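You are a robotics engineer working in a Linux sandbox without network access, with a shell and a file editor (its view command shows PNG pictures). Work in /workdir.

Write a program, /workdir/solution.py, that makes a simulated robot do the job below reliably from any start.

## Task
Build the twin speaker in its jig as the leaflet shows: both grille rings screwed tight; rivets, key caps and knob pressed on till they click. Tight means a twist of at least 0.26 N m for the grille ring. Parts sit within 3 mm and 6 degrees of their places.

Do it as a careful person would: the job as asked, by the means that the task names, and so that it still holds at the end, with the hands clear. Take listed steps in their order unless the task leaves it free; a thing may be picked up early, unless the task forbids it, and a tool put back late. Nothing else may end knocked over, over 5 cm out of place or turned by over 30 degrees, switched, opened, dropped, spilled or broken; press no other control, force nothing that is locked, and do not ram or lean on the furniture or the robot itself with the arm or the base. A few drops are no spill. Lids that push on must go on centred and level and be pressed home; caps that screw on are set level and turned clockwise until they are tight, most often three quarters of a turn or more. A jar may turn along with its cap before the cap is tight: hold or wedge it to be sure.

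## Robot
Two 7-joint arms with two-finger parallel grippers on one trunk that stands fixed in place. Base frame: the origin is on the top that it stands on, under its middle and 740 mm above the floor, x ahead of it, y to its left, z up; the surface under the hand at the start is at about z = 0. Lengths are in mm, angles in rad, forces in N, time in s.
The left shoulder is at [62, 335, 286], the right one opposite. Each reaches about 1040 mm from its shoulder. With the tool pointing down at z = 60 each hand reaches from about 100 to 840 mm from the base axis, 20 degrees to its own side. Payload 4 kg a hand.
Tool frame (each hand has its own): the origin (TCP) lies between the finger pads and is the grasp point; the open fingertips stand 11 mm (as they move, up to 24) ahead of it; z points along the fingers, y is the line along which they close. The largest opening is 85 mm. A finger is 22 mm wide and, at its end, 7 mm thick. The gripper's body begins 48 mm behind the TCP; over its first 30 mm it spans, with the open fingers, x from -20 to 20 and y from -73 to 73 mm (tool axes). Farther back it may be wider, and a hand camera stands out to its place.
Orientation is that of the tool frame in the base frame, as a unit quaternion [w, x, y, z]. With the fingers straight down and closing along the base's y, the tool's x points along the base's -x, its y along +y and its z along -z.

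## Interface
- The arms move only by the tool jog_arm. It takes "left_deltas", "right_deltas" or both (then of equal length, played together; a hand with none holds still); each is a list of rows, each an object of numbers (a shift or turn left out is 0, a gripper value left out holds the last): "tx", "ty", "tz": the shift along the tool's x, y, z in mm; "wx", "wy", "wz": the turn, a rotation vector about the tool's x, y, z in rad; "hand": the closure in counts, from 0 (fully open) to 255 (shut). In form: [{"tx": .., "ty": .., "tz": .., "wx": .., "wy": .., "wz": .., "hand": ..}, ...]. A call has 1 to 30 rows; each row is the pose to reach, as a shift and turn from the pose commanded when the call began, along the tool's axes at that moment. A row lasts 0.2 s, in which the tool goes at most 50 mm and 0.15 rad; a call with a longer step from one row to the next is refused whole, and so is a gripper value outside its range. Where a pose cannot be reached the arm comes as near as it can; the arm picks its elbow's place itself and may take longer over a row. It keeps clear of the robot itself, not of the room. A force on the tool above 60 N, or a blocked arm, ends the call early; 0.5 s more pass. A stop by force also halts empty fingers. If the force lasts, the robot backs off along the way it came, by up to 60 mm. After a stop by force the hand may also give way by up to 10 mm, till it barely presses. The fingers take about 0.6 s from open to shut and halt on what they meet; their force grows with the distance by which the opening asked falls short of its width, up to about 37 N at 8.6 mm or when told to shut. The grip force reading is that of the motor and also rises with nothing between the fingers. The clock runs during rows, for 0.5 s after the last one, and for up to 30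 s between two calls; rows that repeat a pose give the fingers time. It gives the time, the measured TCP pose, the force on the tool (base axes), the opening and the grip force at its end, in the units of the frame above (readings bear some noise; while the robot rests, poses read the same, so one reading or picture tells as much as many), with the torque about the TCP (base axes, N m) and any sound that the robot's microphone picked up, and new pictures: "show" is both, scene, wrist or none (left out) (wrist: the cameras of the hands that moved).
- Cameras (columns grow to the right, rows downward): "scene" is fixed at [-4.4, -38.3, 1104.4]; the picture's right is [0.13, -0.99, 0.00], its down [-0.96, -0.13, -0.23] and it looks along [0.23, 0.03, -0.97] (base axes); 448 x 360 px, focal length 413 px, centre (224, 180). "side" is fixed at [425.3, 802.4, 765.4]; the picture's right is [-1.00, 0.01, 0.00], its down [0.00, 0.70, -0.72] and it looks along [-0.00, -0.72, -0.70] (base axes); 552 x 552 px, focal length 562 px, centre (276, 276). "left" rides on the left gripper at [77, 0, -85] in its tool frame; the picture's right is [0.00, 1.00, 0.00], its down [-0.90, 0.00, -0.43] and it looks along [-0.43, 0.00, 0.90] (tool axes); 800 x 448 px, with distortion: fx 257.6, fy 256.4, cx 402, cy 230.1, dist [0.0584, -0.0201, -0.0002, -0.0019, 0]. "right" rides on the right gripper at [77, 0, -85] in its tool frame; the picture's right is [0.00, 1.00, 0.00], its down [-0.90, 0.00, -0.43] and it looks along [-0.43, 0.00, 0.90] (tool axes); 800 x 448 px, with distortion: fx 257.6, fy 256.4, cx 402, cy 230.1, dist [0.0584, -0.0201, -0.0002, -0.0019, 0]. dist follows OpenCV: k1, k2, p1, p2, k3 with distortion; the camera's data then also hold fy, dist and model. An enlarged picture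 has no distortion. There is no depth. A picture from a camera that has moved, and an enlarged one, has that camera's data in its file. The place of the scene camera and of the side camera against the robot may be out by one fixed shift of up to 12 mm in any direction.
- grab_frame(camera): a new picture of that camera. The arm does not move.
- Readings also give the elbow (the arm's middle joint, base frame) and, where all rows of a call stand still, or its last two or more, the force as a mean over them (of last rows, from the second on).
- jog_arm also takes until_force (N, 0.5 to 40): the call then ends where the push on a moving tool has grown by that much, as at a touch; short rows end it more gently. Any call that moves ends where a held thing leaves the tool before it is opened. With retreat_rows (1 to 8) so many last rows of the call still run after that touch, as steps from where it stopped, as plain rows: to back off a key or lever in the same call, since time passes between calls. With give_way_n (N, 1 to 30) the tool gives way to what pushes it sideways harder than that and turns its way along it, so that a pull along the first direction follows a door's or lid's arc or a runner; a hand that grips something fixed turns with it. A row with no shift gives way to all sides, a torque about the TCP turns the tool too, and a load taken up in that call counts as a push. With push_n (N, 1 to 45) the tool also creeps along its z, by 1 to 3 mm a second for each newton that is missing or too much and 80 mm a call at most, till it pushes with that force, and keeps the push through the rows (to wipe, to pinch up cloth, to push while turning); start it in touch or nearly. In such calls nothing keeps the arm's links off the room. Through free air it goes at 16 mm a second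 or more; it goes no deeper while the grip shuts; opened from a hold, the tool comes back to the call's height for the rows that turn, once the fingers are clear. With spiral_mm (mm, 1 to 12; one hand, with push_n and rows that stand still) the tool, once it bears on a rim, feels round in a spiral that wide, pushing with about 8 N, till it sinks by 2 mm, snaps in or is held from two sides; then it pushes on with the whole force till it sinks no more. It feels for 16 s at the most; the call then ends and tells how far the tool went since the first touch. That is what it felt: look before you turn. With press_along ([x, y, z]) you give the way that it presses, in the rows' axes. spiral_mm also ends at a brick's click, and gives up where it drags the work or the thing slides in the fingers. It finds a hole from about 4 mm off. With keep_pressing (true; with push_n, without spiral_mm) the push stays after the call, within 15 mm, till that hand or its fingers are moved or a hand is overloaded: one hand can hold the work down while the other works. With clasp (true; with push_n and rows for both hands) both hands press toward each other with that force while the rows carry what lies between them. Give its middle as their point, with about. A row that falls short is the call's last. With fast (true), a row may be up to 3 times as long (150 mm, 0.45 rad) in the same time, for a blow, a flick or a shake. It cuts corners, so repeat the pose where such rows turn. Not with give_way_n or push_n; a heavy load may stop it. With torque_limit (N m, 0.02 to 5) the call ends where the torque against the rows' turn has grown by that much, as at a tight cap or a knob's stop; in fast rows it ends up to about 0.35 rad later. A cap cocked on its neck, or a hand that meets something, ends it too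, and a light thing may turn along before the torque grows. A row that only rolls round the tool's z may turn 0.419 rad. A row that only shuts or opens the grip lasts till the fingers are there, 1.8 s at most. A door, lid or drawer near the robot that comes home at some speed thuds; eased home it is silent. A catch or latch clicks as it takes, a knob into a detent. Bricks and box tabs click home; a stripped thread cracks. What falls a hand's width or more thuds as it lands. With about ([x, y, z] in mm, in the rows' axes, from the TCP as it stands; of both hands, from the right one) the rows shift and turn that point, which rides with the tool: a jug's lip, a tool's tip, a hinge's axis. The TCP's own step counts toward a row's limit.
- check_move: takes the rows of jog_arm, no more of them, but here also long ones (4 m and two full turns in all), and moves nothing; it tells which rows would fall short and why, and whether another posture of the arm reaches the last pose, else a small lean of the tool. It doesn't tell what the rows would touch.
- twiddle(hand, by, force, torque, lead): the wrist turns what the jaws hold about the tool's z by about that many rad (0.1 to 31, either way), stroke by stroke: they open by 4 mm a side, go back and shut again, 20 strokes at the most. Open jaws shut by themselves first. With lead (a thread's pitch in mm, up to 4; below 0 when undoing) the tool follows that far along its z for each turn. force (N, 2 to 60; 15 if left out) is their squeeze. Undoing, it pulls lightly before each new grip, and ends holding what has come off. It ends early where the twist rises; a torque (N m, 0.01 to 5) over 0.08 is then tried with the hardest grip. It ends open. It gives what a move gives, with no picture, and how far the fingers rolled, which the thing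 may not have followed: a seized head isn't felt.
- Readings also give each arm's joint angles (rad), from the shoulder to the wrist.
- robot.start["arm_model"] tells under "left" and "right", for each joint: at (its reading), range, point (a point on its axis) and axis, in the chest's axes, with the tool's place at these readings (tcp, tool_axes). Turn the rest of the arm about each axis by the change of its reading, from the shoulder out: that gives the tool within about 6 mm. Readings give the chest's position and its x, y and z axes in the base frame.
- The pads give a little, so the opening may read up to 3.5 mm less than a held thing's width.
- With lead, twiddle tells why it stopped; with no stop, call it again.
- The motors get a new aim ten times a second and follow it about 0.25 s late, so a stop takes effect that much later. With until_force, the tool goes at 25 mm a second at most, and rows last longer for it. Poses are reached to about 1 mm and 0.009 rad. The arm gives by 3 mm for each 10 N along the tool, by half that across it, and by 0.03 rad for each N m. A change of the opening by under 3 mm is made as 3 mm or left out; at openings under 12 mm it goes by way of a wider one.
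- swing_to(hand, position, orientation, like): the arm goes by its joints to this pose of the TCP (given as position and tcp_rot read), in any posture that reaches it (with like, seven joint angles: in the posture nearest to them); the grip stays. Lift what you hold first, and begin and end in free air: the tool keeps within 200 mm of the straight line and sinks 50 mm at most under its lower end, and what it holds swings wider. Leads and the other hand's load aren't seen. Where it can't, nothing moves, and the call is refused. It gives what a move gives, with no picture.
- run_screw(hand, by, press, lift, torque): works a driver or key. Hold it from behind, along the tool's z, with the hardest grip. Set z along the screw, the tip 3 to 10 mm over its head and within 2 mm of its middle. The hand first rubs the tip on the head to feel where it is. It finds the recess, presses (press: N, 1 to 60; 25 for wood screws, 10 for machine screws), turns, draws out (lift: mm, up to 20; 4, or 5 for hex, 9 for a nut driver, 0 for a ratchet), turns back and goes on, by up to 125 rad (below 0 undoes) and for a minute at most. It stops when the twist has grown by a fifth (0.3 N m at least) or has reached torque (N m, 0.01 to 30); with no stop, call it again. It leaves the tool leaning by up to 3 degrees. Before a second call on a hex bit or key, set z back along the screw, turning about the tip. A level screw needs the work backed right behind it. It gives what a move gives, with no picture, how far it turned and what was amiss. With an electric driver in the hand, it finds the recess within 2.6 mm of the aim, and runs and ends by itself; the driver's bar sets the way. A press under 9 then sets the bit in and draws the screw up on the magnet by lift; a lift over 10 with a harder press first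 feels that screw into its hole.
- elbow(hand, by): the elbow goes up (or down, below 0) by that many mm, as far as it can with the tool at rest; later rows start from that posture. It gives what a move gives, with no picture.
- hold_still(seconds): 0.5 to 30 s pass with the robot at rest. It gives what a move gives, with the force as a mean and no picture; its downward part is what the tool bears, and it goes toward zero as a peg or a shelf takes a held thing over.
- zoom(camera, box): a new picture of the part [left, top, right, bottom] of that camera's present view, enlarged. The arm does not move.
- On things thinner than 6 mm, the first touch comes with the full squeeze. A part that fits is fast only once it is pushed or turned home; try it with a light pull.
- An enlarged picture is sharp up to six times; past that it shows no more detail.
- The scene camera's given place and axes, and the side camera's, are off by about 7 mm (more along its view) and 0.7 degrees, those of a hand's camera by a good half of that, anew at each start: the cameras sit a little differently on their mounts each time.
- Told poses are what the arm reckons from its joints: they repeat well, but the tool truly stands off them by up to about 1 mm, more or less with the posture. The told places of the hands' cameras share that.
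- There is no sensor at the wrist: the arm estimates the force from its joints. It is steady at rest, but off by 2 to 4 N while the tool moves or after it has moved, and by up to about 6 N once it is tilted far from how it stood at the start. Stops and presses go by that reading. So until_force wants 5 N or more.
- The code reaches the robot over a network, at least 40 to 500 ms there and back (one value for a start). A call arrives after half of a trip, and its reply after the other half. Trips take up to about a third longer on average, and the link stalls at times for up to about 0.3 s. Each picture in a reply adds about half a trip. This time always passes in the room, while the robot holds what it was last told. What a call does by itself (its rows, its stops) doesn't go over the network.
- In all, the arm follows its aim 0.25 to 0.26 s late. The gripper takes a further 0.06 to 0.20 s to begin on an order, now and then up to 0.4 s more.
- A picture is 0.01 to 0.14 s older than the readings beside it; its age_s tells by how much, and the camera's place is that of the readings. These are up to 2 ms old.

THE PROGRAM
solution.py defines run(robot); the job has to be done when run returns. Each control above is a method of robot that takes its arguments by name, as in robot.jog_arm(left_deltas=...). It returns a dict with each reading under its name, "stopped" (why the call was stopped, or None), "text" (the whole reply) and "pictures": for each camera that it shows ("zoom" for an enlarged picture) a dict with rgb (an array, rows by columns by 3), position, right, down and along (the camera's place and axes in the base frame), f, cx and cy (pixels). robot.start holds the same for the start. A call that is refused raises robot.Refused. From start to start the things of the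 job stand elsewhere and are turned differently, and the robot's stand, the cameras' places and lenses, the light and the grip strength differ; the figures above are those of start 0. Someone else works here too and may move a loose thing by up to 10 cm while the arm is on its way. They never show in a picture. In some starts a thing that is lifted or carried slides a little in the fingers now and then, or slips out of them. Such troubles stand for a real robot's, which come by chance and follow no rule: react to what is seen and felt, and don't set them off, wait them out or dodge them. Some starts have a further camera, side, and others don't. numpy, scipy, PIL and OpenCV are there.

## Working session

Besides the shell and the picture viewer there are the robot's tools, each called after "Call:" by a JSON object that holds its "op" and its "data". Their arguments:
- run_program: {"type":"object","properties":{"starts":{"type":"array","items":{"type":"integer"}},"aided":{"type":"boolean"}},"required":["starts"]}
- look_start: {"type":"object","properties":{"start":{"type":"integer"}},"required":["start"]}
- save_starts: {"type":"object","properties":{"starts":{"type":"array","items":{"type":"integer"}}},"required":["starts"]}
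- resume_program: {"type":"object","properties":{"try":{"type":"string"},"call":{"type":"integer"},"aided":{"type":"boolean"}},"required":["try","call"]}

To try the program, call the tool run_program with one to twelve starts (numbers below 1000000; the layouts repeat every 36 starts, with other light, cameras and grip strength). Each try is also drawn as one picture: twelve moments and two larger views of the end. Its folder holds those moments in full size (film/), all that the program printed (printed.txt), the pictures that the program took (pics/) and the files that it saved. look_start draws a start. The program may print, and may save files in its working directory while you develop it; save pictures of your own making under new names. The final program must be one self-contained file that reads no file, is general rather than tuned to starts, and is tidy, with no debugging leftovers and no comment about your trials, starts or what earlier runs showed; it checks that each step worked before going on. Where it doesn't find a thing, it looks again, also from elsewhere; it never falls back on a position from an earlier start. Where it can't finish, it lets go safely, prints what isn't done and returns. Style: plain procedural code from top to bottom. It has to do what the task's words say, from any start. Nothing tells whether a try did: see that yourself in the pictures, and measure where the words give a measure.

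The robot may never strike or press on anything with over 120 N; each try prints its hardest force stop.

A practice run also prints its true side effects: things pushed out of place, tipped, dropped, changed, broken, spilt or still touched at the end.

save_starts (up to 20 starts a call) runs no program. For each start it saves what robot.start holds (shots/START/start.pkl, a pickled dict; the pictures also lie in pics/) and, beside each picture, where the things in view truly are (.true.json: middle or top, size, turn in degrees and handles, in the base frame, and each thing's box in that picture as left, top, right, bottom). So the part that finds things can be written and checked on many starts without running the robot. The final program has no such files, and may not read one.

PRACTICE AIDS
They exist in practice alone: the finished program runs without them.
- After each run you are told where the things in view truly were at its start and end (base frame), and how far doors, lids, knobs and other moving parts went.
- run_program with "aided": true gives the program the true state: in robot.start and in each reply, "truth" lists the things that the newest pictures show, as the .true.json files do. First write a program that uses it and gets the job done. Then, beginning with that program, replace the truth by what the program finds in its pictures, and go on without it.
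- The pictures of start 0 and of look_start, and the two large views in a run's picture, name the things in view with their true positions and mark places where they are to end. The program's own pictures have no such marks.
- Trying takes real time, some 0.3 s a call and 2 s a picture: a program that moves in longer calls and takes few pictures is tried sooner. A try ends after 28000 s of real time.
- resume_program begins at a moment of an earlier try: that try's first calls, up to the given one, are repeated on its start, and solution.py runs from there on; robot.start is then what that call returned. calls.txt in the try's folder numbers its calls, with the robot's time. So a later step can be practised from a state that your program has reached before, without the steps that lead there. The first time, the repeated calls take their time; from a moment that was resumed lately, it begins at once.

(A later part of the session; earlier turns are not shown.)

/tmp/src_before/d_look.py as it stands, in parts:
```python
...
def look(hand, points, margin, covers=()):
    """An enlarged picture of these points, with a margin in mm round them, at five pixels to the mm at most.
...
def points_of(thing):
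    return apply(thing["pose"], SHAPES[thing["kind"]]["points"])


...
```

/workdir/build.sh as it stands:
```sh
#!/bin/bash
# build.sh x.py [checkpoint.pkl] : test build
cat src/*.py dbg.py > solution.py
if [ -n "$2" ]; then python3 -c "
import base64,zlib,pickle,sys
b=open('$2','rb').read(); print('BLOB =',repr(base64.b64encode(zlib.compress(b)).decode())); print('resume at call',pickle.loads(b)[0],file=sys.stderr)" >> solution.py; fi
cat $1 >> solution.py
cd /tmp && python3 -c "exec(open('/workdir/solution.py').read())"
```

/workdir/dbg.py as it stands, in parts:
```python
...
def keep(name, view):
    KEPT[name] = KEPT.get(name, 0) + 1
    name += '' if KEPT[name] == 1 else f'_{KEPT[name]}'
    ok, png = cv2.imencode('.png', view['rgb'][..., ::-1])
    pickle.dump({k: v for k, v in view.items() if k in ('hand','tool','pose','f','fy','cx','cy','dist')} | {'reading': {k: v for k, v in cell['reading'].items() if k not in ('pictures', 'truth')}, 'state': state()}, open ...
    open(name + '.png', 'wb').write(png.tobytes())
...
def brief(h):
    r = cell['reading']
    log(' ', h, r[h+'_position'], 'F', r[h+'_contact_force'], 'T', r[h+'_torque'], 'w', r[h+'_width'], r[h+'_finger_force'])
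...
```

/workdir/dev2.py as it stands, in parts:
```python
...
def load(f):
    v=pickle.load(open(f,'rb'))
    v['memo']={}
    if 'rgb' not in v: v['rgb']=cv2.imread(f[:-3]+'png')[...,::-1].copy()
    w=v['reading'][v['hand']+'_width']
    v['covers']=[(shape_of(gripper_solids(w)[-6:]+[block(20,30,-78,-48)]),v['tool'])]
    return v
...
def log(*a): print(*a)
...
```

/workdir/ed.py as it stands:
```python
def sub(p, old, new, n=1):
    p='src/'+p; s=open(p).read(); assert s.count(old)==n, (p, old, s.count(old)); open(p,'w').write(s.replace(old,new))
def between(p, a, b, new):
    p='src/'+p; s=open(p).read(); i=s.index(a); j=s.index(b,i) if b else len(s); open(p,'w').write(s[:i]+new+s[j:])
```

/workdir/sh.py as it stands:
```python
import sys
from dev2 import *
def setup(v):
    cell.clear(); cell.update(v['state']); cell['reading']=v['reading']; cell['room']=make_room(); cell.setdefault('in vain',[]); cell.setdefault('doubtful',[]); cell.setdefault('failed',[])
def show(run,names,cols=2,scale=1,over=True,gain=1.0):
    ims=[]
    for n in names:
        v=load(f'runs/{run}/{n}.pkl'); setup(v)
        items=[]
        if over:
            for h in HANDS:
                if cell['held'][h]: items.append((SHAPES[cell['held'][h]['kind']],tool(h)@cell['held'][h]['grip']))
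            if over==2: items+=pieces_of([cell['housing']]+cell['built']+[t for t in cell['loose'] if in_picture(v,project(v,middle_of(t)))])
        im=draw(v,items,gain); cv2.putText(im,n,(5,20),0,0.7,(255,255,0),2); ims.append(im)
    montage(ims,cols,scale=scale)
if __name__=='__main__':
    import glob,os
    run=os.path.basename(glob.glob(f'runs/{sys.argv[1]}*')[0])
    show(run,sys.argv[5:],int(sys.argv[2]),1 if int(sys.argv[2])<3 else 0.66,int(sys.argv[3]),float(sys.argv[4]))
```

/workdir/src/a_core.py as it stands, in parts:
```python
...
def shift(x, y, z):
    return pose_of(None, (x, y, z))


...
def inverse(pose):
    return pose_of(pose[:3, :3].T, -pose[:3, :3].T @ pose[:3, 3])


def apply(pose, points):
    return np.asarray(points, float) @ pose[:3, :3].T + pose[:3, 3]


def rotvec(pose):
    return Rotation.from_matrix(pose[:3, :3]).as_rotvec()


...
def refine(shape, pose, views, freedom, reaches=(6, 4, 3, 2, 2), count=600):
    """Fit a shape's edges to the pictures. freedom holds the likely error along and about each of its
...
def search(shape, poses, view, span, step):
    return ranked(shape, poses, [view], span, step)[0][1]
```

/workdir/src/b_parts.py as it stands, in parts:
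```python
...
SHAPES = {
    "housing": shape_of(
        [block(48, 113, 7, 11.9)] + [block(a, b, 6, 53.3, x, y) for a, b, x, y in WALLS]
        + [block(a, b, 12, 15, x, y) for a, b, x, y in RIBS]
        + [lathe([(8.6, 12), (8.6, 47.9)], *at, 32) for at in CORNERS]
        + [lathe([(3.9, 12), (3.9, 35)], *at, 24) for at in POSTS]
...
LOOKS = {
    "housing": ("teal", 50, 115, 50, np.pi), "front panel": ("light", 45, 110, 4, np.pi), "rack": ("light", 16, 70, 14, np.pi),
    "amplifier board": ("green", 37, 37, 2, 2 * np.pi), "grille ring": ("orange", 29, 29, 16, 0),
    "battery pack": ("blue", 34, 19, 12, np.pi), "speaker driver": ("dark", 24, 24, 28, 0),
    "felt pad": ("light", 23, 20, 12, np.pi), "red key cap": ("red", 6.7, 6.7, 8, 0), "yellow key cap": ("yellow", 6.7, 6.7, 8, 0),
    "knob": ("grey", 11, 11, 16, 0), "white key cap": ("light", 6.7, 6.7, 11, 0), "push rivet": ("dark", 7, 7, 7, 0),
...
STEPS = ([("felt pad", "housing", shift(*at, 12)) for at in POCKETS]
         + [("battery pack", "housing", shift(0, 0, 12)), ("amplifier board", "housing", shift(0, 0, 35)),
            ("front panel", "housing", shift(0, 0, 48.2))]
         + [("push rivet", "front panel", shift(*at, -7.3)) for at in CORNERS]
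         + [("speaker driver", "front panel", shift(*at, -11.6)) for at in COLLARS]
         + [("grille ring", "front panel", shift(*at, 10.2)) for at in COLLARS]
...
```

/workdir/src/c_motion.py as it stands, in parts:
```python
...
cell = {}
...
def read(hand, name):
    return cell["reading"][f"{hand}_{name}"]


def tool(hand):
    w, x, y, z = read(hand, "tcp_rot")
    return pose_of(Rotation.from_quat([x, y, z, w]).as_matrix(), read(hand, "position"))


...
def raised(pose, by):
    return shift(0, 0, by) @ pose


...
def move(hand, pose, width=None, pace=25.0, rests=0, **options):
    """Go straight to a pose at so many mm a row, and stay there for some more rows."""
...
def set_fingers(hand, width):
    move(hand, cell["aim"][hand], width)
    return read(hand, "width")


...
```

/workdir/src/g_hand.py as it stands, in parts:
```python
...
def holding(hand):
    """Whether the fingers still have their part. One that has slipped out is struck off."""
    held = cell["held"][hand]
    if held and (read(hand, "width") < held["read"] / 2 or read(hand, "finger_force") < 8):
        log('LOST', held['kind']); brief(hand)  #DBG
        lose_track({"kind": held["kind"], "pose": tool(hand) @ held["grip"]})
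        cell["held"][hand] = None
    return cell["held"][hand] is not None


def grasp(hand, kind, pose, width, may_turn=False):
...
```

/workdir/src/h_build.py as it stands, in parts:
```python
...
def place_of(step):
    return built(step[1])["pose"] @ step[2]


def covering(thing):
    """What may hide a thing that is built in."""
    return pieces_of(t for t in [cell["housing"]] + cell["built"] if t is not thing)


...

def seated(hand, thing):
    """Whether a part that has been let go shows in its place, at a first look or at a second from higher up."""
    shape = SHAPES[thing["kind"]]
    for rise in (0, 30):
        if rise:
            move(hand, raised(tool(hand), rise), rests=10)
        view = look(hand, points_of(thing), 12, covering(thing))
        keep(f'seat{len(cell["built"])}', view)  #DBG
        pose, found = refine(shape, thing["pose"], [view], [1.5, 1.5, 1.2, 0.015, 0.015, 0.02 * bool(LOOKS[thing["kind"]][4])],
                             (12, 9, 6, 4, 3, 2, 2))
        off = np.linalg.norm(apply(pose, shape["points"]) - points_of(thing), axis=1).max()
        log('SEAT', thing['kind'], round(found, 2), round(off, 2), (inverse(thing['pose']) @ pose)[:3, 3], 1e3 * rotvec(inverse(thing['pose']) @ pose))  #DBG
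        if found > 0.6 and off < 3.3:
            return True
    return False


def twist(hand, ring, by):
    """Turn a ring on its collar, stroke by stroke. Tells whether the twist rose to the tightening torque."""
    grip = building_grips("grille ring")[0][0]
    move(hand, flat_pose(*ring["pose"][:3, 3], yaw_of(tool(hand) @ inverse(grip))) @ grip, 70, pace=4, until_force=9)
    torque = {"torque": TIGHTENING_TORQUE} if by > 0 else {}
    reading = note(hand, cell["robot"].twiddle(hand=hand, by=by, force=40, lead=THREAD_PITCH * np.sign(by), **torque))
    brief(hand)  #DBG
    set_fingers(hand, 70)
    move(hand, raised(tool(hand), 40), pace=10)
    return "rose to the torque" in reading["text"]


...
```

View /workdir/v/a.png

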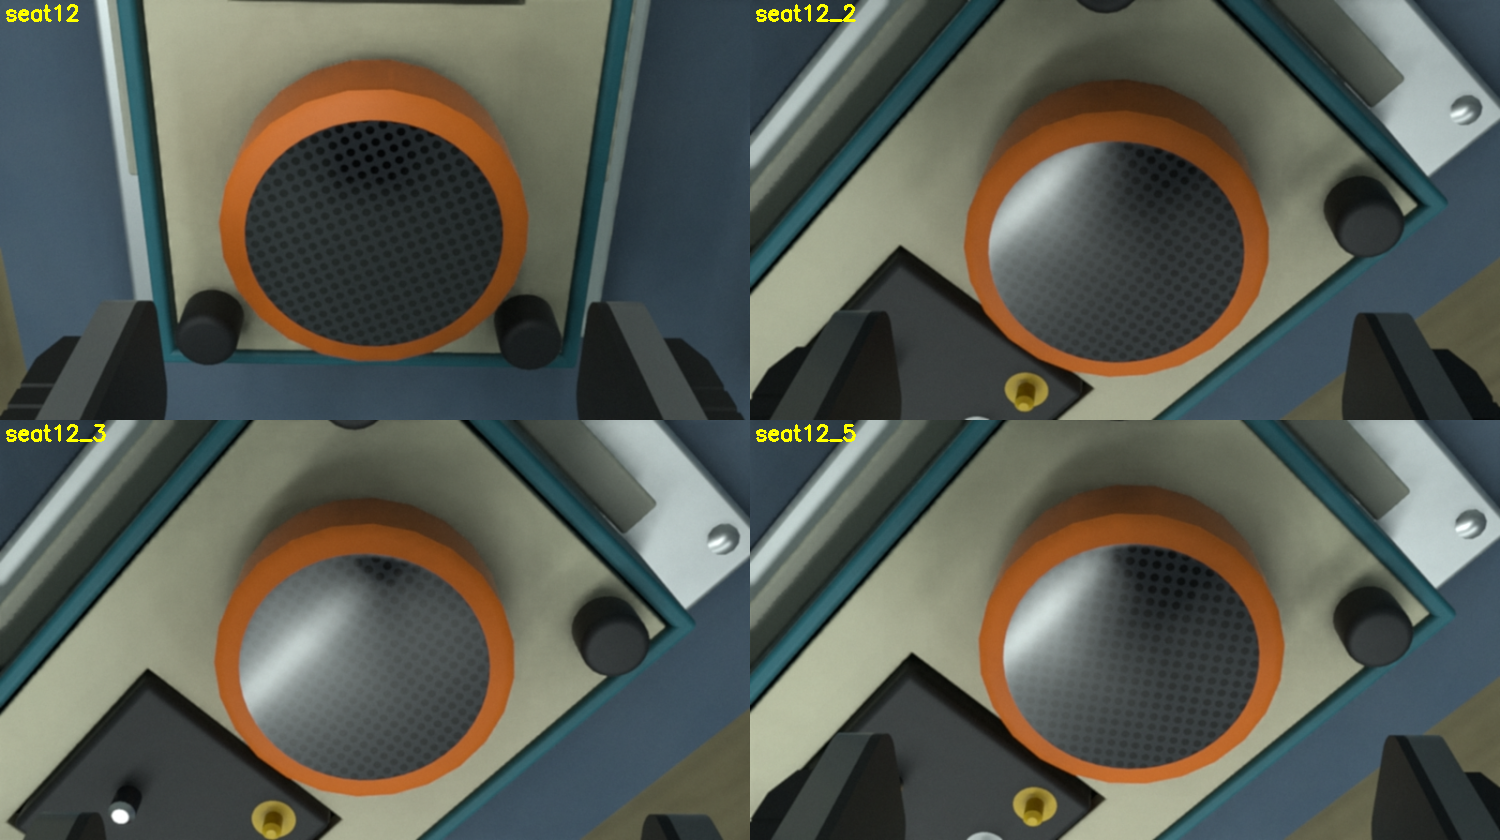

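```bash
cd /workdir; grep -h 'SEAT grille ring' runs/03[0-7]*/log.txt runs/029*/log.txt | awk '$7>1.9 || $6<0.9' | cut -c1-120 | sed 's/  */ /g'; grep -h 'SEAT felt' runs/03[0-7]*/log.txt runs/029*/log.txt | awk '$7>1.9 || $6<0.8' | cut -c1-120| sed 's/  */ /g'; grep -l 'SEAT felt pad 0.7[24]' runs/03[57]*/log.txt
```

```text
[1255 #512] SEAT grille ring 1.0 2.59 [-0.77 -2.46 0.06] [ 0.3 -1.15 0. ]
[1404 #556] SEAT grille ring 0.99 2.76 [-2.34 1.34 0.45] [ 0.56 -1.03 -0. ]
[1230 #466] SEAT grille ring 0.99 2.15 [-1.18 1.79 0.15] [0.01 0.01 0. ]
[1017 #408] SEAT grille ring 1.0 2.0 [-1.88 -0.59 0.07] [ 0.92 -1.21 -0. ]
[1056 #446] SEAT grille ring 0.99 2.12 [-1.43 1.55 0.14] [ 1.77 -1.99 0. ]
[1216 #496] SEAT grille ring 0.99 2.34 [-1.48 1.79 0.23] [ 1.34 1.22 -0. ]
[2110 #721] SEAT grille ring 0.99 2.2 [-1.88 1.07 0.25] [-1.37 -0.48 0. ]
[1382 #506] SEAT grille ring 1.0 1.94 [-1.59 -1.07 0.24] [1.11 0.34 0. ]
[1475 #530] SEAT grille ring 0.99 2.8 [-2. 1.85 -0.1 ] [-1.34 -3.44 -0. ]
[4063 #1213] SEAT grille ring 1.0 2.42 [-1.97 1.38 0.26] [ 0.01 0.54 -0. ]
[1112 #448] SEAT grille ring 0.99 2.5 [-2.16 1. 0.64] [ 0.88 -1.43 0. ]
[1311 #476] SEAT grille ring 1.0 1.96 [-0.3 1.9 0.31] [1.11 0.59 0. ]
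[1370 #529] SEAT grille ring 0.99 2.1 [-1.89 0.71 0.29] [ 0.37 -2.53 0. ]
[1851 #634] SEAT grille ring 0.99 2.01 [-0.42 1.89 0.47] [ 1.98 -1.93 0. ]
[893 #393] SEAT grille ring 1.0 1.96 [-1.04 -1.59 -0.19] [ 2.27 -0.44 0. ]
[1228 #473] SEAT grille ring 0.99 2.81 [-1.9 1.94 0.67] [ 2.45 0.46 -0. ]
[1370 #484] SEAT grille ring 0.99 2.57 [-1.34 2.19 0.13] [ 1.13 -1.27 -0. ]
[1000 #427] SEAT grille ring 0.99 2.6 [-0.9 2.44 0.03] [ 1.48 -2.79 0. ]
[994 #430] SEAT grille ring 0.98 2.75 [-2.29 1.27 0.72] [ 2.61 -1.72 -0. ]
[1101 #449] SEAT grille ring 0.99 2.83 [-2.03 1.93 0.12] [ 0.01 -1.68 -0. ]
[1244 #479] SEAT grille ring 1.0 2.55 [-0.9 2.37 0.22] [ 2.26 -1.17 0. ]
[1094 #413] SEAT grille ring 1.0 2.34 [-0.4 2.2 0.6] [ 2.97 -0.35 0. ]
[1134 #460] SEAT grille ring 0.99 2.89 [-2.64 0.96 0.64] [ 1.29 0.16 -0. ]
[1748 #613] SEAT grille ring 0.26 0.26 [-0.09 0.23 0.02] [-0.45 1.15 0. ]
[1751 #615] SEAT grille ring 0.32 0.44 [0.39 0.04 0.05] [ 0.25 1.65 -0. ]
[997 #404] SEAT grille ring 1.0 2.24 [-2.08 -0.7 0.12] [ 0.71 -1.74 -0. ]
[1124 #446] SEAT grille ring 1.0 1.98 [-1.53 1.12 0.5 ] [ 2.06 -0.03 0. ]
[1416 #538] SEAT grille ring 0.98 2.99 [-1.82 2.32 0.44] [2.84 0.67 0. ]
[1112 #448] SEAT grille ring 0.98 2.62 [-2.55 0.35 0.29] [ 0.23 -1.11 0. ]
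[1178 #499] SEAT grille ring 0.99 2.31 [-2.07 0.82 0.58] [ 1.26 -0.22 0. ]
[1106 #449] SEAT grille ring 1.0 1.98 [-1.45 1.3 0.29] [ 1.65 -1.53 0. ]
[147 #61] SEAT felt pad 0.92 2.69 [ 1.09 1.78 -1.59] [ 1.91 4.8 -1.51]
[219 #101] SEAT felt pad 0.97 3.25 [ 0.75 -1.71 -2.46] [-1.02 6.82 -0.5 ]
[146 #60] SEAT felt pad 0.96 2.8 [ 0.59 1.19 -2.45] [ 0.94 0.5 -1.33]
[223 #101] SEAT felt pad 0.72 1.76 [1.7 0.06 0.02] [-0.47 0.67 -2.68]
[249 #112] SEAT felt pad 0.96 3.77 [ 0.89 -2.7 -2.45] [-1.26 3.32 3.58]
[252 #114] SEAT felt pad 0.74 0.7 [-0.31 -0.49 -0.14] [0.46 1.95 4.21]
[157 #61] SEAT felt pad 0.91 2.82 [ 0.38 1.8 -2.11] [ 0.34 0.53 -2.19]
[236 #100] SEAT felt pad 0.93 3.38 [ 1.27 -1.95 -2.33] [-1.36 4.61 1.2 ]
runs/037_start118/log.txt
runs/037_start119/log.txt
```

```bash
cd /workdir; python3 - <<'E'
from ed import *
sub('g_hand.py','''    """Whether the fingers still have their part. One that has slipped out is struck off."""
    held = cell["held"][hand]
    if held and (''','''    """Whether the fingers still have their part; a slack grip is shut again to tell. One that has slipped out is struck off."""
    held = cell["held"][hand]
    if held and read(hand, "finger_force") < 8:
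        log('SLACK', held['kind']); brief(hand)  #DBG
        set_fingers(hand, 0)
    if held and (''')
sub('g_hand.py','''        cell["held"][hand] = None
    return cell["held"][hand] is not None
''','''        cell["held"][hand] = None
        set_fingers(hand, min(held["width"] + 5, 85))
    return cell["held"][hand] is not None
''')
between('h_build.py','def seated(','def twist(','''def seated(hand, thing):
    """Whether a part that has been let go shows in its place, at a first look or at a second from higher up."""
    shape, freedom = SHAPES[thing["kind"]], [1.5, 1.5, 1.2, 0.015, 0.015, 0.02 * bool(LOOKS[thing["kind"]][4])]
    # Twisting a ring shifts the housing in its jig, so there it is mostly the height that counts.
    weights = [0.5, 0.5, 1] if thing["kind"] == "grille ring" else 1
    for rise in (0, 30):
        if rise:
            move(hand, raised(tool(hand), rise), rests=10)
        view = look(hand, points_of(thing), 12, covering(thing))
        keep(f'seat{len(cell["built"])}', view)  #DBG
        for start in (thing["pose"], search(shape, [thing["pose"]], view, 6, 0.6)):
            pose, found = refine(shape, start, [view], freedom, (12, 9, 6, 4, 3, 2, 2))
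            off = np.linalg.norm((apply(pose, shape["points"]) - points_of(thing)) * weights, axis=1).max()
            log('SEAT', thing['kind'], round(found, 2), round(off, 2), (inverse(thing['pose']) @ pose)[:3, 3], 1e3 * rotvec(inverse(thing['pose']) @ pose))  #DBG
            if found > 0.6 and off < 3.3:
                return True
    return False


''')
E
cat > t50.py <<'E'
from sh import *
import dev2
for n in ('seat12','seat12_2','seat12_3','seat12_5'):
    v=load(f'runs/037_start117/{n}.pkl'); setup(v)
    step=STEPS[12]; shape=SHAPES['grille ring']
    for dz in (0,-4.5):
        P=raised(place_of(step),dz)@shift(0.34,-1.46,0)
        out=[]
        for start in (P,search(shape,[P],v,6,0.6)):
            pose,found=refine(shape,start,[v],[1.5,1.5,1.2,0.015,0.015,0],(12,9,6,4,3,2,2))
            off=np.linalg.norm((apply(pose,shape['points'])-apply(P,shape['points']))*[.5,.5,1],axis=1).max()
            out.append((round(found,2),round(off,2),(inverse(P)@pose)[:3,3]))
        print(n,dz,*out)
E
python3 t50.py | sed 's/np.float64//g'
```

```text
seat12 0 ((0.99), (0.9), array([-0.13,  0.74,  0.73])) ((0.99), (0.91), array([-0.13,  0.75,  0.75]))
seat12 -4.5 ((0.43), (1.88), array([-0.13, -0.71, -1.3 ])) ((0.98), (4.95), array([-0.17,  0.28,  4.61]))
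seat12_2 0 ((0.89), (3.58), array([-0.51,  3.  , -2.88])) ((0.9), (3.64), array([-0.54,  3.07, -2.97]))
seat12_2 -4.5 ((0.25), (0.14), array([-0.11,  0.22,  0.03])) ((0.99), (2.0), array([-1.06,  3.53,  0.66]))
seat12_3 0 ((0.84), (3.4), array([-0.01,  3.05, -2.55])) ((0.85), (3.46), array([-0.02,  3.11, -2.63]))
seat12_3 -4.5 ((0.32), (0.22), array([0.36, 0.03, 0.05])) ((0.98), (1.95), array([-0.76,  3.71,  0.4 ]))
seat12_5 0 ((0.89), (4.03), array([-0.98,  0.6 , -3.6 ])) ((0.83), (3.85), array([-0.82,  0.45, -3.32]))
seat12_5 -4.5 ((0.99), (0.92), array([-1.44,  0.99,  0.09])) ((0.99), (0.94), array([-1.52,  1.05, -0.03]))
```

```bash
cd /workdir; ./build.sh x0.py
```

```text
(no output)
```

Call:
{"op": "run_program", "data": {"starts": [124,125,126,127,128,129,130,131,132,133,134,135]}}

```text
start 124: the program ran to its end; ended at 1150 s after 512 calls; force stops 0; side effects: none; picture: runs/038_start124/film.png
truly, at the start (base frame, mm): battery pack middle [384.0, 306.0, 10.0], turned -157.0 degrees; felt pad middle [168.0, 253.0, 8.0], turned -157.0 degrees; felt pad middle [256.0, 288.0, 8.0], turned -133.0 degrees; amplifier board middle [453.0, 144.0, 15.0], turned -73.0 degrees; front panel middle [426.0, 479.0, 7.0], turned 1.0 degrees; speaker driver middle [339.0, -179.0, 17.0], turned 10.0 degrees; speaker driver middle [252.0, -141.0, 17.0], turned -91.0 degrees; grille ring middle [117.0, -49.0, 10.0], turned 128.0 degrees; grille ring middle [350.0, -301.0, 10.0], turned -117.0 degrees; push rivet middle [373.0, 182.0, 12.0], turned -90.0 degrees; push rivet middle [445.0, -157.0, 12.0], turned 16.0 degrees; push rivet middle [365.0, -101.0, 12.0], turned -53.0 degrees; push rivet middle [117.0, 66.0, 12.0], turned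 -131.0 degrees; red key cap middle [486.0, -151.0, 6.0], turned -49.0 degrees; white key cap middle [348.0, 44.0, 6.0], turned 89.0 degrees; yellow key cap middle [476.0, -7.0, 6.0], turned 150.0 degrees
truly, at the end (base frame, mm): battery pack middle [260.0, 90.0, 22.0], turned -90.0 degrees; felt pad middle [261.0, 22.0, 20.0], turned -90.0 degrees; felt pad middle [260.0, 158.0, 20.0], turned 91.0 degrees; amplifier board middle [261.0, 91.0, 50.0], turned -90.0 degrees; front panel middle [260.0, 90.0, 55.0], turned -90.0 degrees; speaker driver middle [260.0, 157.0, 53.0], turned -21.0 degrees; speaker driver middle [261.0, 25.0, 53.0], turned -44.0 degrees; grille ring middle [260.0, 24.0, 64.0], turned -82.0 degrees; grille ring middle [259.0, 156.0, 64.0], turned -22.0 degrees; push rivet middle [225.0, -11.0, 53.0], turned 151.0 degrees; push rivet middle [296.0, 191.0, 53.0], turned -105.0 degrees; push rivet middle [224.0, 191.0, 53.0], turned -53.0 degrees; push rivet middle [297.0, -11.0, 53.0], turned -169.0 degrees; red key cap middle [245.0, 109.0, 62.0], turned -80.0 degrees; white key cap middle [245.0, 91.0, 62.0], turned -2.0 degrees; yellow key cap middle [245.0, 73.0, 62.0], turned -180.0 degrees
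The speaker is built.

start 125: the program ran to its end; ended at 1557 s after 597 calls; force stops 0; side effects: none; picture: runs/038_start125/film.png
truly, at the start (base frame, mm): battery pack middle [163.0, -21.0, 10.0], turned -123.0 degrees; felt pad middle [497.0, 271.0, 8.0], turned 152.0 degrees; felt pad middle [126.0, 518.0, 8.0], turned -58.0 degrees; amplifier board middle [499.0, 151.0, 15.0], turned 137.0 degrees; front panel middle [415.0, 447.0, 7.0], turned 81.0 degrees; speaker driver middle [401.0, -47.0, 17.0], turned 174.0 degrees; speaker driver middle [144.0, -254.0, 17.0], turned 136.0 degrees; grille ring middle [571.0, -281.0, 10.0], turned 177.0 degrees; grille ring middle [257.0, -221.0, 10.0], turned -37.0 degrees; push rivet middle [496.0, 14.0, 12.0], turned 100.0 degrees; push rivet middle [151.0, 98.0, 12.0], turned 148.0 degrees; push rivet middle [393.0, 228.0, 7.0], turned 40.0 degrees; push rivet middle [434.0, -140.0, 12.0], turned -40.0 degrees; red key cap middle [199.0, -103.0, 6.0], turned -85.0 degrees; white key cap middle [491.0, -196.0, 6.0], turned 130.0 degrees; yellow key cap middle [199.0, 163.0, 6.0], turned 125.0 degrees
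truly, at the end (base frame, mm): battery pack middle [310.0, 91.0, 22.0], turned -90.0 degrees; felt pad middle [310.0, 159.0, 20.0], turned 91.0 degrees; felt pad middle [310.0, 22.0, 20.0], turned -90.0 degrees; amplifier board middle [311.0, 91.0, 50.0], turned -90.0 degrees; front panel middle [310.0, 91.0, 55.0], turned 90.0 degrees; speaker driver middle [310.0, 157.0, 53.0], turned 129.0 degrees; speaker driver middle [310.0, 25.0, 53.0], turned 91.0 degrees; grille ring middle [309.0, 157.0, 64.0], turned -86.0 degrees; grille ring middle [310.0, 25.0, 64.0], turned -77.0 degrees; push rivet middle [274.0, 191.0, 53.0], turned -85.0 degrees; push rivet middle [347.0, -10.0, 53.0], turned -72.0 degrees; push rivet middle [275.0, -11.0, 53.0], turned -23.0 degrees; push rivet middle [346.0, 192.0, 53.0], turned -34.0 degrees; red key cap middle [295.0, 109.0, 62.0], turned -100.0 degrees; white key cap middle [295.0, 91.0, 62.0], turned -155.0 degrees; yellow key cap middle [295.0, 73.0, 62.0], turned -174.0 degrees
The speaker is built.

start 126: the program ran to its end; ended at 1600 s after 675 calls; force stops 0; side effects: none; picture: runs/038_start126/film.png
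truly, at the start (base frame, mm): battery pack middle [236.0, 245.0, 10.0], turned 84.0 degrees; felt pad middle [195.0, 360.0, 8.0], turned -110.0 degrees; felt pad middle [270.0, 364.0, 8.0], turned -84.0 degrees; amplifier board middle [448.0, 102.0, 15.0], turned 51.0 degrees; front panel middle [390.0, 295.0, 7.0], turned 92.0 degrees; speaker driver middle [190.0, -332.0, 17.0], turned 58.0 degrees; speaker driver middle [295.0, -187.0, 17.0], turned -90.0 degrees; grille ring middle [328.0, -471.0, 10.0], turned 65.0 degrees; grille ring middle [363.0, -313.0, 10.0], turned 160.0 degrees; push rivet middle [509.0, -126.0, 12.0], turned 125.0 degrees; push rivet middle [292.0, 135.0, 9.0], turned 101.0 degrees; push rivet middle [525.0, 16.0, 12.0], turned 11.0 degrees; push rivet middle [511.0, -314.0, 12.0], turned 154.0 degrees; red key cap middle [541.0, -401.0, 6.0], turned 97.0 degrees; white key cap middle [97.0, -168.0, 6.0], turned -130.0 degrees; yellow key cap middle [316.0, -249.0, 6.0], turned -1.0 degrees
truly, at the end (base frame, mm): battery pack middle [310.0, -10.0, 22.0], turned 91.0 degrees; felt pad middle [311.0, -77.0, 20.0], turned -90.0 degrees; felt pad middle [310.0, 59.0, 20.0], turned -90.0 degrees; amplifier board middle [311.0, -9.0, 50.0], turned -90.0 degrees; front panel middle [310.0, -10.0, 55.0], turned 90.0 degrees; speaker driver middle [310.0, -77.0, 53.0], turned 14.0 degrees; speaker driver middle [308.0, 56.0, 53.0], turned -120.0 degrees; grille ring middle [310.0, -76.0, 64.0], turned -6.0 degrees; grille ring middle [309.0, 56.0, 64.0], turned -109.0 degrees; push rivet middle [274.0, 91.0, 53.0], turned 160.0 degrees; push rivet middle [347.0, -111.0, 53.0], turned 164.0 degrees; push rivet middle [275.0, -111.0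, 53.0], turned -70.0 degrees; push rivet middle [346.0, 91.0, 53.0], turned 101.0 degrees; red key cap middle [295.0, 9.0, 62.0], turned -172.0 degrees; white key cap middle [295.0, -9.0, 62.0], turned -10.0 degrees; yellow key cap middle [295.0, -27.0, 62.0], turned 151.0 degrees
The speaker is built.

start 127: the program ran to its end; ended at 1263 s after 534 calls; force stops 0; side effects: none; picture: runs/038_start127/film.png
truly, at the start (base frame, mm): battery pack middle [299.0, 404.0, 10.0], turned -102.0 degrees; felt pad middle [195.0, 349.0, 8.0], turned 158.0 degrees; felt pad middle [265.0, 513.0, 8.0], turned 91.0 degrees; amplifier board middle [468.0, 204.0, 15.0], turned 172.0 degrees; front panel middle [549.0, 417.0, 7.0], turned 172.0 degrees; speaker driver middle [177.0, -129.0, 17.0], turned -74.0 degrees; speaker driver middle [594.0, -209.0, 17.0], turned 116.0 degrees; grille ring middle [276.0, -144.0, 10.0], turned -158.0 degrees; grille ring middle [427.0, -399.0, 10.0], turned -125.0 degrees; push rivet middle [386.0, -132.0, 12.0], turned 50.0 degrees; push rivet middle [238.0, -205.0, 12.0], turned 61.0 degrees; push rivet middle [481.0, -79.0, 12.0], turned -162.0 degrees; push rivet middle [414.0, -103.0, 12.0], turned 141.0 degrees; red key cap middle [493.0, 60.0, 6.0], turned -2.0 degrees; white key cap middle [536.0, -170.0, 6.0], turned -142.0 degrees; yellow key cap middle [432.0, 109.0, 6.0], turned 103.0 degrees
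truly, at the end (base frame, mm): battery pack middle [310.0, 90.0, 22.0], turned 90.0 degrees; felt pad middle [311.0, 23.0, 20.0], turned -90.0 degrees; felt pad middle [310.0, 158.0, 20.0], turned 90.0 degrees; amplifier board middle [310.0, 91.0, 50.0], turned -90.0 degrees; front panel middle [310.0, 90.0, 55.0], turned 91.0 degrees; speaker driver middle [312.0, 23.0, 53.0], turned 76.0 degrees; speaker driver middle [309.0, 156.0, 53.0], turned 24.0 degrees; grille ring middle [309.0, 156.0, 64.0], turned -25.0 degrees; grille ring middle [311.0, 24.0, 64.0], turned 146.0 degrees; push rivet middle [274.0, 191.0, 53.0], turned -90.0 degrees; push rivet middle [347.0, -10.0, 53.0], turned -20.0 degrees; push rivet middle [275.0, -11.0, 53.0], turned 121.0 degrees; push rivet middle [346.0, 192.0, 53.0], turned 146.0 degrees; red key cap middle [294.0, 109.0, 62.0], turned -91.0 degrees; white key cap middle [294.0, 91.0, 62.0], turned -36.0 degrees; yellow key cap middle [294.0, 73.0, 62.0], turned 134.0 degrees
The speaker is built.

start 128: the program ran to its end; ended at 1339 s after 547 calls; force stops 0; side effects: none; picture: runs/038_start128/film.png
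truly, at the start (base frame, mm): battery pack middle [258.0, 307.0, 10.0], turned 132.0 degrees; felt pad middle [377.0, 171.0, 8.0], turned 156.0 degrees; felt pad middle [452.0, 104.0, 8.0], turned -72.0 degrees; amplifier board middle [437.0, -9.0, 15.0], turned -84.0 degrees; front panel middle [517.0, 345.0, 7.0], turned -124.0 degrees; speaker driver middle [399.0, -179.0, 17.0], turned 177.0 degrees; speaker driver middle [190.0, -140.0, 17.0], turned 173.0 degrees; grille ring middle [241.0, -488.0, 10.0], turned -101.0 degrees; grille ring middle [360.0, -441.0, 10.0], turned -17.0 degrees; push rivet middle [477.0, 173.0, 12.0], turned -65.0 degrees; push rivet middle [455.0, -283.0, 12.0], turned 130.0 degrees; push rivet middle [253.0, -362.0, 12.0], turned -39.0 degrees; push rivet middle [484.0, -195.0, 12.0], turned -166.0 degrees; red key cap middle [325.0, -234.0, 6.0], turned -119.0 degrees; white key cap middle [402.0, -93.0, 6.0], turned 123.0 degrees; yellow key cap middle [442.0, -435.0, 6.0], turned -39.0 degrees
truly, at the end (base frame, mm): battery pack middle [310.0, -60.0, 22.0], turned 91.0 degrees; felt pad middle [310.0, -128.0, 20.0], turned -90.0 degrees; felt pad middle [309.0, 8.0, 20.0], turned -90.0 degrees; amplifier board middle [310.0, -61.0, 50.0], turned -89.0 degrees; front panel middle [310.0, -60.0, 55.0], turned -90.0 degrees; speaker driver middle [309.0, 6.0, 53.0], turned 132.0 degrees; speaker driver middle [310.0, -127.0, 53.0], turned -38.0 degrees; grille ring middle [310.0, -126.0, 64.0], turned -20.0 degrees; grille ring middle [309.0, 6.0, 64.0], turned 93.0 degrees; push rivet middle [274.0, 40.0, 53.0], turned 95.0 degrees; push rivet middle [346.0, 41.0, 53.0], turned 65.0 degrees; push rivet middle [347.0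, -161.0, 53.0], turned 98.0 degrees; push rivet middle [275.0, -162.0, 53.0], turned -118.0 degrees; red key cap middle [294.0, -43.0, 62.0], turned -134.0 degrees; white key cap middle [294.0, -61.0, 62.0], turned 88.0 degrees; yellow key cap middle [294.0, -79.0, 62.0], turned 63.0 degrees
The speaker is built.

start 129: the program ran to its end; ended at 1128 s after 518 calls; force stops 0; side effects: none; picture: runs/038_start129/film.png
truly, at the start (base frame, mm): battery pack middle [164.0, 354.0, 10.0], turned 161.0 degrees; felt pad middle [167.0, 204.0, 8.0], turned -62.0 degrees; felt pad middle [266.0, 499.0, 8.0], turned -79.0 degrees; amplifier board middle [465.0, 135.0, 15.0], turned 70.0 degrees; front panel middle [457.0, 316.0, 7.0], turned 104.0 degrees; speaker driver middle [135.0, -15.0, 17.0], turned 165.0 degrees; speaker driver middle [451.0, -199.0, 17.0], turned 177.0 degrees; grille ring middle [376.0, -113.0, 10.0], turned 26.0 degrees; grille ring middle [245.0, -105.0, 10.0], turned 18.0 degrees; push rivet middle [414.0, -34.0, 12.0], turned 31.0 degrees; push rivet middle [465.0, -114.0, 12.0], turned 174.0 degrees; push rivet middle [434.0, -81.0, 12.0], turned 113.0 degrees; push rivet middle [158.0, -154.0, 12.0], turned 90.0 degrees; red key cap middle [416.0, 59.0, 6.0], turned -96.0 degrees; white key cap middle [324.0, -274.0, 6.0], turned -91.0 degrees; yellow key cap middle [485.0, -405.0, 6.0], turned 150.0 degrees
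truly, at the end (base frame, mm): battery pack middle [310.0, 91.0, 22.0], turned 90.0 degrees; felt pad middle [310.0, 158.0, 20.0], turned 90.0 degrees; felt pad middle [311.0, 22.0, 20.0], turned -90.0 degrees; amplifier board middle [310.0, 91.0, 50.0], turned -89.0 degrees; front panel middle [310.0, 90.0, 55.0], turned 90.0 degrees; speaker driver middle [311.0, 24.0, 53.0], turned -135.0 degrees; speaker driver middle [311.0, 156.0, 53.0], turned 146.0 degrees; grille ring middle [309.0, 156.0, 64.0], turned 165.0 degrees; grille ring middle [310.0, 24.0, 64.0], turned -129.0 degrees; push rivet middle [274.0, 191.0, 53.0], turned -106.0 degrees; push rivet middle [346.0, 192.0, 53.0], turned 112.0 degrees; push rivet middle [275.0, -11.0, 53.0], turned -129.0 degrees; push rivet middle [347.0, -10.0, 53.0], turned 45.0 degrees; red key cap middle [294.0, 108.0, 62.0], turned 174.0 degrees; white key cap middle [294.0, 90.0, 62.0], turned -120.0 degrees; yellow key cap middle [295.0, 72.0, 62.0], turned -105.0 degrees
The speaker is built.

start 130: the program ran to its end; ended at 1552 s after 608 calls; force stops 0; side effects: none; picture: runs/038_start130/film.png
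truly, at the start (base frame, mm): battery pack middle [148.0, 224.0, 10.0], turned 9.0 degrees; felt pad middle [198.0, 379.0, 8.0], turned 67.0 degrees; felt pad middle [336.0, 307.0, 8.0], turned -78.0 degrees; amplifier board middle [439.0, 162.0, 15.0], turned -124.0 degrees; front panel middle [442.0, 475.0, 7.0], turned -137.0 degrees; speaker driver middle [212.0, -224.0, 17.0], turned 73.0 degrees; speaker driver middle [108.0, 115.0, 17.0], turned 42.0 degrees; grille ring middle [323.0, -274.0, 10.0], turned 70.0 degrees; grille ring middle [92.0, -61.0, 10.0], turned -75.0 degrees; push rivet middle [443.0, 332.0, 12.0], turned 151.0 degrees; push rivet middle [361.0, 107.0, 12.0], turned 65.0 degrees; push rivet middle [359.0, -197.0, 12.0], turned 1.0 degrees; push rivet middle [324.0, -76.0, 12.0], turned 98.0 degrees; red key cap middle [164.0, -62.0, 6.0], turned -139.0 degrees; white key cap middle [442.0, 30.0, 6.0], turned -170.0 degrees; yellow key cap middle [352.0, 5.0, 6.0], turned -109.0 degrees
truly, at the end (base frame, mm): battery pack middle [260.0, 90.0, 22.0], turned -89.0 degrees; felt pad middle [261.0, 23.0, 20.0], turned 91.0 degrees; felt pad middle [259.0, 158.0, 20.0], turned -90.0 degrees; amplifier board middle [261.0, 91.0, 50.0], turned -90.0 degrees; front panel middle [260.0, 91.0, 55.0], turned -90.0 degrees; speaker driver middle [259.0, 156.0, 53.0], turned 58.0 degrees; speaker driver middle [260.0, 24.0, 53.0], turned -18.0 degrees; grille ring middle [259.0, 157.0, 64.0], turned -154.0 degrees; grille ring middle [260.0, 25.0, 64.0], turned 31.0 degrees; push rivet middle [225.0, -11.0, 53.0], turned 81.0 degrees; push rivet middle [295.0, 192.0, 53.0], turned -170.0 degrees; push rivet middle [297.0, -10.0, 53.0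], turned 59.0 degrees; push rivet middle [223.0, 191.0, 53.0], turned 126.0 degrees; red key cap middle [245.0, 109.0, 62.0], turned -93.0 degrees; white key cap middle [245.0, 91.0, 62.0], turned 101.0 degrees; yellow key cap middle [245.0, 73.0, 62.0], turned -19.0 degrees
The speaker is built.

start 131: the program ran to its end; ended at 1450 s after 600 calls; force stops 0; side effects: none; picture: runs/038_start131/film.png
truly, at the start (base frame, mm): battery pack middle [148.0, 249.0, 10.0], turned -17.0 degrees; felt pad middle [314.0, 293.0, 8.0], turned -96.0 degrees; felt pad middle [319.0, 384.0, 8.0], turned -94.0 degrees; amplifier board middle [456.0, 175.0, 15.0], turned 85.0 degrees; front panel middle [489.0, 472.0, 7.0], turned -177.0 degrees; speaker driver middle [379.0, -199.0, 17.0], turned -83.0 degrees; speaker driver middle [163.0, -271.0, 17.0], turned 148.0 degrees; grille ring middle [139.0, -23.0, 10.0], turned -41.0 degrees; grille ring middle [280.0, -106.0, 10.0], turned 81.0 degrees; push rivet middle [443.0, 105.0, 12.0], turned 1.0 degrees; push rivet middle [459.0, 308.0, 12.0], turned -23.0 degrees; push rivet middle [529.0, 103.0, 12.0], turned 34.0 degrees; push rivet middle [471.0, 253.0, 12.0], turned 172.0 degrees; red key cap middle [495.0, 11.0, 6.0], turned 73.0 degrees; white key cap middle [573.0, -255.0, 6.0], turned 175.0 degrees; yellow key cap middle [525.0, -189.0, 6.0], turned 52.0 degrees
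truly, at the end (base frame, mm): battery pack middle [310.0, 91.0, 22.0], turned 91.0 degrees; felt pad middle [311.0, 23.0, 20.0], turned 91.0 degrees; felt pad middle [310.0, 159.0, 20.0], turned -89.0 degrees; amplifier board middle [310.0, 91.0, 50.0], turned -90.0 degrees; front panel middle [310.0, 91.0, 55.0], turned 90.0 degrees; speaker driver middle [310.0, 156.0, 53.0], turned -113.0 degrees; speaker driver middle [311.0, 24.0, 53.0], turned 103.0 degrees; grille ring middle [310.0, 25.0, 64.0], turned -145.0 degrees; grille ring middle [309.0, 157.0, 64.0], turned -142.0 degrees; push rivet middle [346.0, 192.0, 53.0], turned 30.0 degrees; push rivet middle [347.0, -10.0, 53.0], turned 142.0 degrees; push rivet middle [274.0, 191.0, 53.0], turned 26.0 degrees; push rivet middle [275.0, -11.0, 53.0], turned -158.0 degrees; red key cap middle [294.0, 109.0, 62.0], turned -18.0 degrees; white key cap middle [294.0, 91.0, 62.0], turned -110.0 degrees; yellow key cap middle [294.0, 73.0, 62.0], turned 147.0 degrees
The speaker is built.

start 132: the program ran to its end; ended at 1249 s after 567 calls; force stops 0; side effects: none; picture: runs/038_start132/film.png
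truly, at the start (base frame, mm): battery pack middle [270.0, 185.0, 10.0], turned 64.0 degrees; felt pad middle [139.0, 231.0, 8.0], turned -23.0 degrees; felt pad middle [269.0, 315.0, 8.0], turned 163.0 degrees; amplifier board middle [499.0, 98.0, 15.0], turned -76.0 degrees; front panel middle [475.0, 384.0, 7.0], turned -94.0 degrees; speaker driver middle [507.0, -119.0, 17.0], turned -15.0 degrees; speaker driver middle [182.0, -142.0, 17.0], turned 175.0 degrees; grille ring middle [492.0, -472.0, 10.0], turned -84.0 degrees; grille ring middle [82.0, -188.0, 10.0], turned -61.0 degrees; push rivet middle [138.0, 17.0, 12.0], turned -141.0 degrees; push rivet middle [528.0, -293.0, 12.0], turned -31.0 degrees; push rivet middle [515.0, 198.0, 12.0], turned 66.0 degrees; push rivet middle [371.0, -228.0, 12.0], turned -15.0 degrees; red key cap middle [422.0, 43.0, 6.0], turned -141.0 degrees; white key cap middle [572.0, -202.0, 6.0], turned 138.0 degrees; yellow key cap middle [505.0, -187.0, 6.0], turned -136.0 degrees
truly, at the end (base frame, mm): battery pack middle [310.0, -10.0, 22.0], turned 91.0 degrees; felt pad middle [310.0, 58.0, 20.0], turned 90.0 degrees; felt pad middle [311.0, -78.0, 20.0], turned -89.0 degrees; amplifier board middle [311.0, -11.0, 50.0], turned -90.0 degrees; front panel middle [310.0, -10.0, 55.0], turned -90.0 degrees; speaker driver middle [310.0, 55.0, 53.0], turned -61.0 degrees; speaker driver middle [310.0, -76.0, 53.0], turned -34.0 degrees; grille ring middle [309.0, 56.0, 64.0], turned 26.0 degrees; grille ring middle [310.0, -76.0, 64.0], turned 49.0 degrees; push rivet middle [347.0, -111.0, 53.0], turned -160.0 degrees; push rivet middle [346.0, 91.0, 53.0], turned -134.0 degrees; push rivet middle [275.0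, -111.0, 53.0], turned 9.0 degrees; push rivet middle [274.0, 91.0, 53.0], turned -105.0 degrees; red key cap middle [295.0, 7.0, 62.0], turned 159.0 degrees; white key cap middle [295.0, -11.0, 62.0], turned -42.0 degrees; yellow key cap middle [295.0, -29.0, 62.0], turned -102.0 degrees
The speaker is built.

start 133: the program ran to its end; ended at 1147 s after 527 calls; force stops 0; side effects: none; picture: runs/038_start133/film.png
truly, at the start (base frame, mm): battery pack middle [305.0, 362.0, 10.0], turned 14.0 degrees; felt pad middle [218.0, 249.0, 8.0], turned -169.0 degrees; felt pad middle [302.0, 171.0, 8.0], turned -174.0 degrees; amplifier board middle [464.0, 65.0, 15.0], turned 105.0 degrees; front panel middle [411.0, 305.0, 7.0], turned 100.0 degrees; speaker driver middle [276.0, -296.0, 17.0], turned -72.0 degrees; speaker driver middle [354.0, -270.0, 17.0], turned 158.0 degrees; grille ring middle [483.0, -453.0, 10.0], turned -168.0 degrees; grille ring middle [348.0, -440.0, 10.0], turned 58.0 degrees; push rivet middle [392.0, -204.0, 12.0], turned -4.0 degrees; push rivet middle [502.0, -5.0, 12.0], turned 109.0 degrees; push rivet middle [494.0, -381.0, 12.0], turned -89.0 degrees; push rivet middle [492.0, -238.0, 12.0], turned 162.0 degrees; red key cap middle [188.0, -30.0, 6.0], turned 169.0 degrees; white key cap middle [410.0, -198.0, 6.0], turned 25.0 degrees; yellow key cap middle [523.0, -196.0, 6.0], turned -48.0 degrees
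truly, at the end (base frame, mm): battery pack middle [309.0, -9.0, 22.0], turned -89.0 degrees; felt pad middle [311.0, -78.0, 20.0], turned -90.0 degrees; felt pad middle [309.0, 58.0, 20.0], turned 90.0 degrees; amplifier board middle [310.0, -10.0, 50.0], turned -89.0 degrees; front panel middle [309.0, -10.0, 55.0], turned 90.0 degrees; speaker driver middle [310.0, -75.0, 53.0], turned 155.0 degrees; speaker driver middle [308.0, 57.0, 53.0], turned 131.0 degrees; grille ring middle [309.0, 56.0, 64.0], turned -60.0 degrees; grille ring middle [310.0, -76.0, 64.0], turned -30.0 degrees; push rivet middle [346.0, -111.0, 53.0], turned 124.0 degrees; push rivet middle [274.0, -111.0, 53.0], turned -4.0 degrees; push rivet middle [274.0, 91.0, 53.0], turned -46.0 degrees; push rivet middle [346.0, 91.0, 53.0], turned 169.0 degrees; red key cap middle [294.0, 7.0, 62.0], turned -175.0 degrees; white key cap middle [294.0, -11.0, 62.0], turned 101.0 degrees; yellow key cap middle [294.0, -29.0, 62.0], turned -17.0 degrees
The speaker is built.

start 134: the program ran to its end; ended at 1478 s after 557 calls; force stops 0; side effects: none; picture: runs/038_start134/film.png
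truly, at the start (base frame, mm): battery pack middle [215.0, 162.0, 10.0], turned -85.0 degrees; felt pad middle [518.0, 354.0, 8.0], turned 44.0 degrees; felt pad middle [89.0, 209.0, 8.0], turned 170.0 degrees; amplifier board middle [364.0, 263.0, 15.0], turned -176.0 degrees; front panel middle [233.0, 430.0, 7.0], turned -100.0 degrees; speaker driver middle [640.0, -281.0, 17.0], turned 117.0 degrees; speaker driver middle [292.0, -238.0, 17.0], turned 113.0 degrees; grille ring middle [401.0, -246.0, 10.0], turned -32.0 degrees; grille ring middle [210.0, -430.0, 10.0], turned -151.0 degrees; push rivet middle [461.0, 115.0, 12.0], turned 42.0 degrees; push rivet middle [471.0, -210.0, 12.0], turned 75.0 degrees; push rivet middle [182.0, -2.0, 12.0], turned 71.0 degrees; push rivet middle [463.0, -351.0, 12.0], turned 169.0 degrees; red key cap middle [486.0, -412.0, 6.0], turned -50.0 degrees; white key cap middle [394.0, -321.0, 6.0], turned 74.0 degrees; yellow key cap middle [227.0, -88.0, 6.0], turned -4.0 degrees
truly, at the end (base frame, mm): felt pad middle [310.0, 58.0, 20.0], turned -90.0 degrees; amplifier board middle [310.0, -9.0, 50.0], turned -90.0 degrees; front panel middle [310.0, -10.0, 55.0], turned 90.0 degrees; speaker driver middle [310.0, 57.0, 53.0], turned 132.0 degrees; speaker driver middle [311.0, -76.0, 53.0], turned -172.0 degrees; grille ring middle [309.0, 56.0, 64.0], turned 110.0 degrees; grille ring middle [310.0, -76.0, 64.0], turned -1.0 degrees; push rivet middle [275.0, -111.0, 53.0], turned -57.0 degrees; push rivet middle [346.0, 92.0, 53.0], turned 136.0 degrees; push rivet middle [347.0, -110.0, 53.0], turned -40.0 degrees; push rivet middle [274.0, 91.0, 53.0], turned 177.0 degrees; red key cap middle [294.0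, 9.0, 62.0], turned 41.0 degrees; white key cap middle [294.0, -9.0, 62.0], turned 165.0 degrees; yellow key cap middle [294.0, -27.0, 62.0], turned 86.0 degrees; volume knob middle [322.0, -9.0, 65.0], turned -37.0 degrees
The speaker is built.

start 135: the program ran to its end; ended at 1453 s after 590 calls; force stops 0; side effects: none; picture: runs/038_start135/film.png
truly, at the start (base frame, mm): battery pack middle [75.0, 161.0, 10.0], turned 110.0 degrees; felt pad middle [122.0, -17.0, 8.0], turned -112.0 degrees; felt pad middle [229.0, 173.0, 8.0], turned -40.0 degrees; amplifier board middle [458.0, -8.0, 15.0], turned 18.0 degrees; front panel middle [520.0, 280.0, 7.0], turned 57.0 degrees; speaker driver middle [469.0, -430.0, 17.0], turned 74.0 degrees; speaker driver middle [253.0, -357.0, 17.0], turned 20.0 degrees; grille ring middle [322.0, -477.0, 10.0], turned -16.0 degrees; grille ring middle [448.0, -527.0, 10.0], turned -1.0 degrees; push rivet middle [460.0, -243.0, 12.0], turned 26.0 degrees; push rivet middle [525.0, -225.0, 12.0], turned -77.0 degrees; push rivet middle [439.0, 101.0, 12.0], turned 100.0 degrees; push rivet middle [185.0, -144.0, 12.0], turned 34.0 degrees; red key cap middle [286.0, -301.0, 6.0], turned 7.0 degrees; white key cap middle [404.0, -265.0, 6.0], turned -74.0 degrees; yellow key cap middle [353.0, -331.0, 6.0], turned 56.0 degrees
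truly, at the end (base frame, mm): battery pack middle [310.0, -60.0, 22.0], turned 91.0 degrees; felt pad middle [309.0, 8.0, 20.0], turned 90.0 degrees; amplifier board middle [311.0, -60.0, 50.0], turned -90.0 degrees; front panel middle [310.0, -60.0, 55.0], turned 90.0 degrees; speaker driver middle [309.0, 7.0, 53.0], turned 14.0 degrees; speaker driver middle [311.0, -125.0, 53.0], turned 5.0 degrees; grille ring middle [310.0, -126.0, 64.0], turned -89.0 degrees; grille ring middle [309.0, 6.0, 64.0], turned 125.0 degrees; push rivet middle [275.0, -161.0, 53.0], turned -25.0 degrees; push rivet middle [274.0, 41.0, 53.0], turned 18.0 degrees; push rivet middle [346.0, 41.0, 53.0], turned -158.0 degrees; push rivet middle [347.0, -161.0, 53.0], turned -4.0 degrees; red key cap middle [294.0, -42.0, 62.0], turned -127.0 degrees; white key cap middle [295.0, -60.0, 62.0], turned 1.0 degrees; yellow key cap middle [295.0, -78.0, 62.0], turned 147.0 degrees; volume knob middle [323.0, -60.0, 65.0], turned -154.0 degrees
The speaker is built.
```

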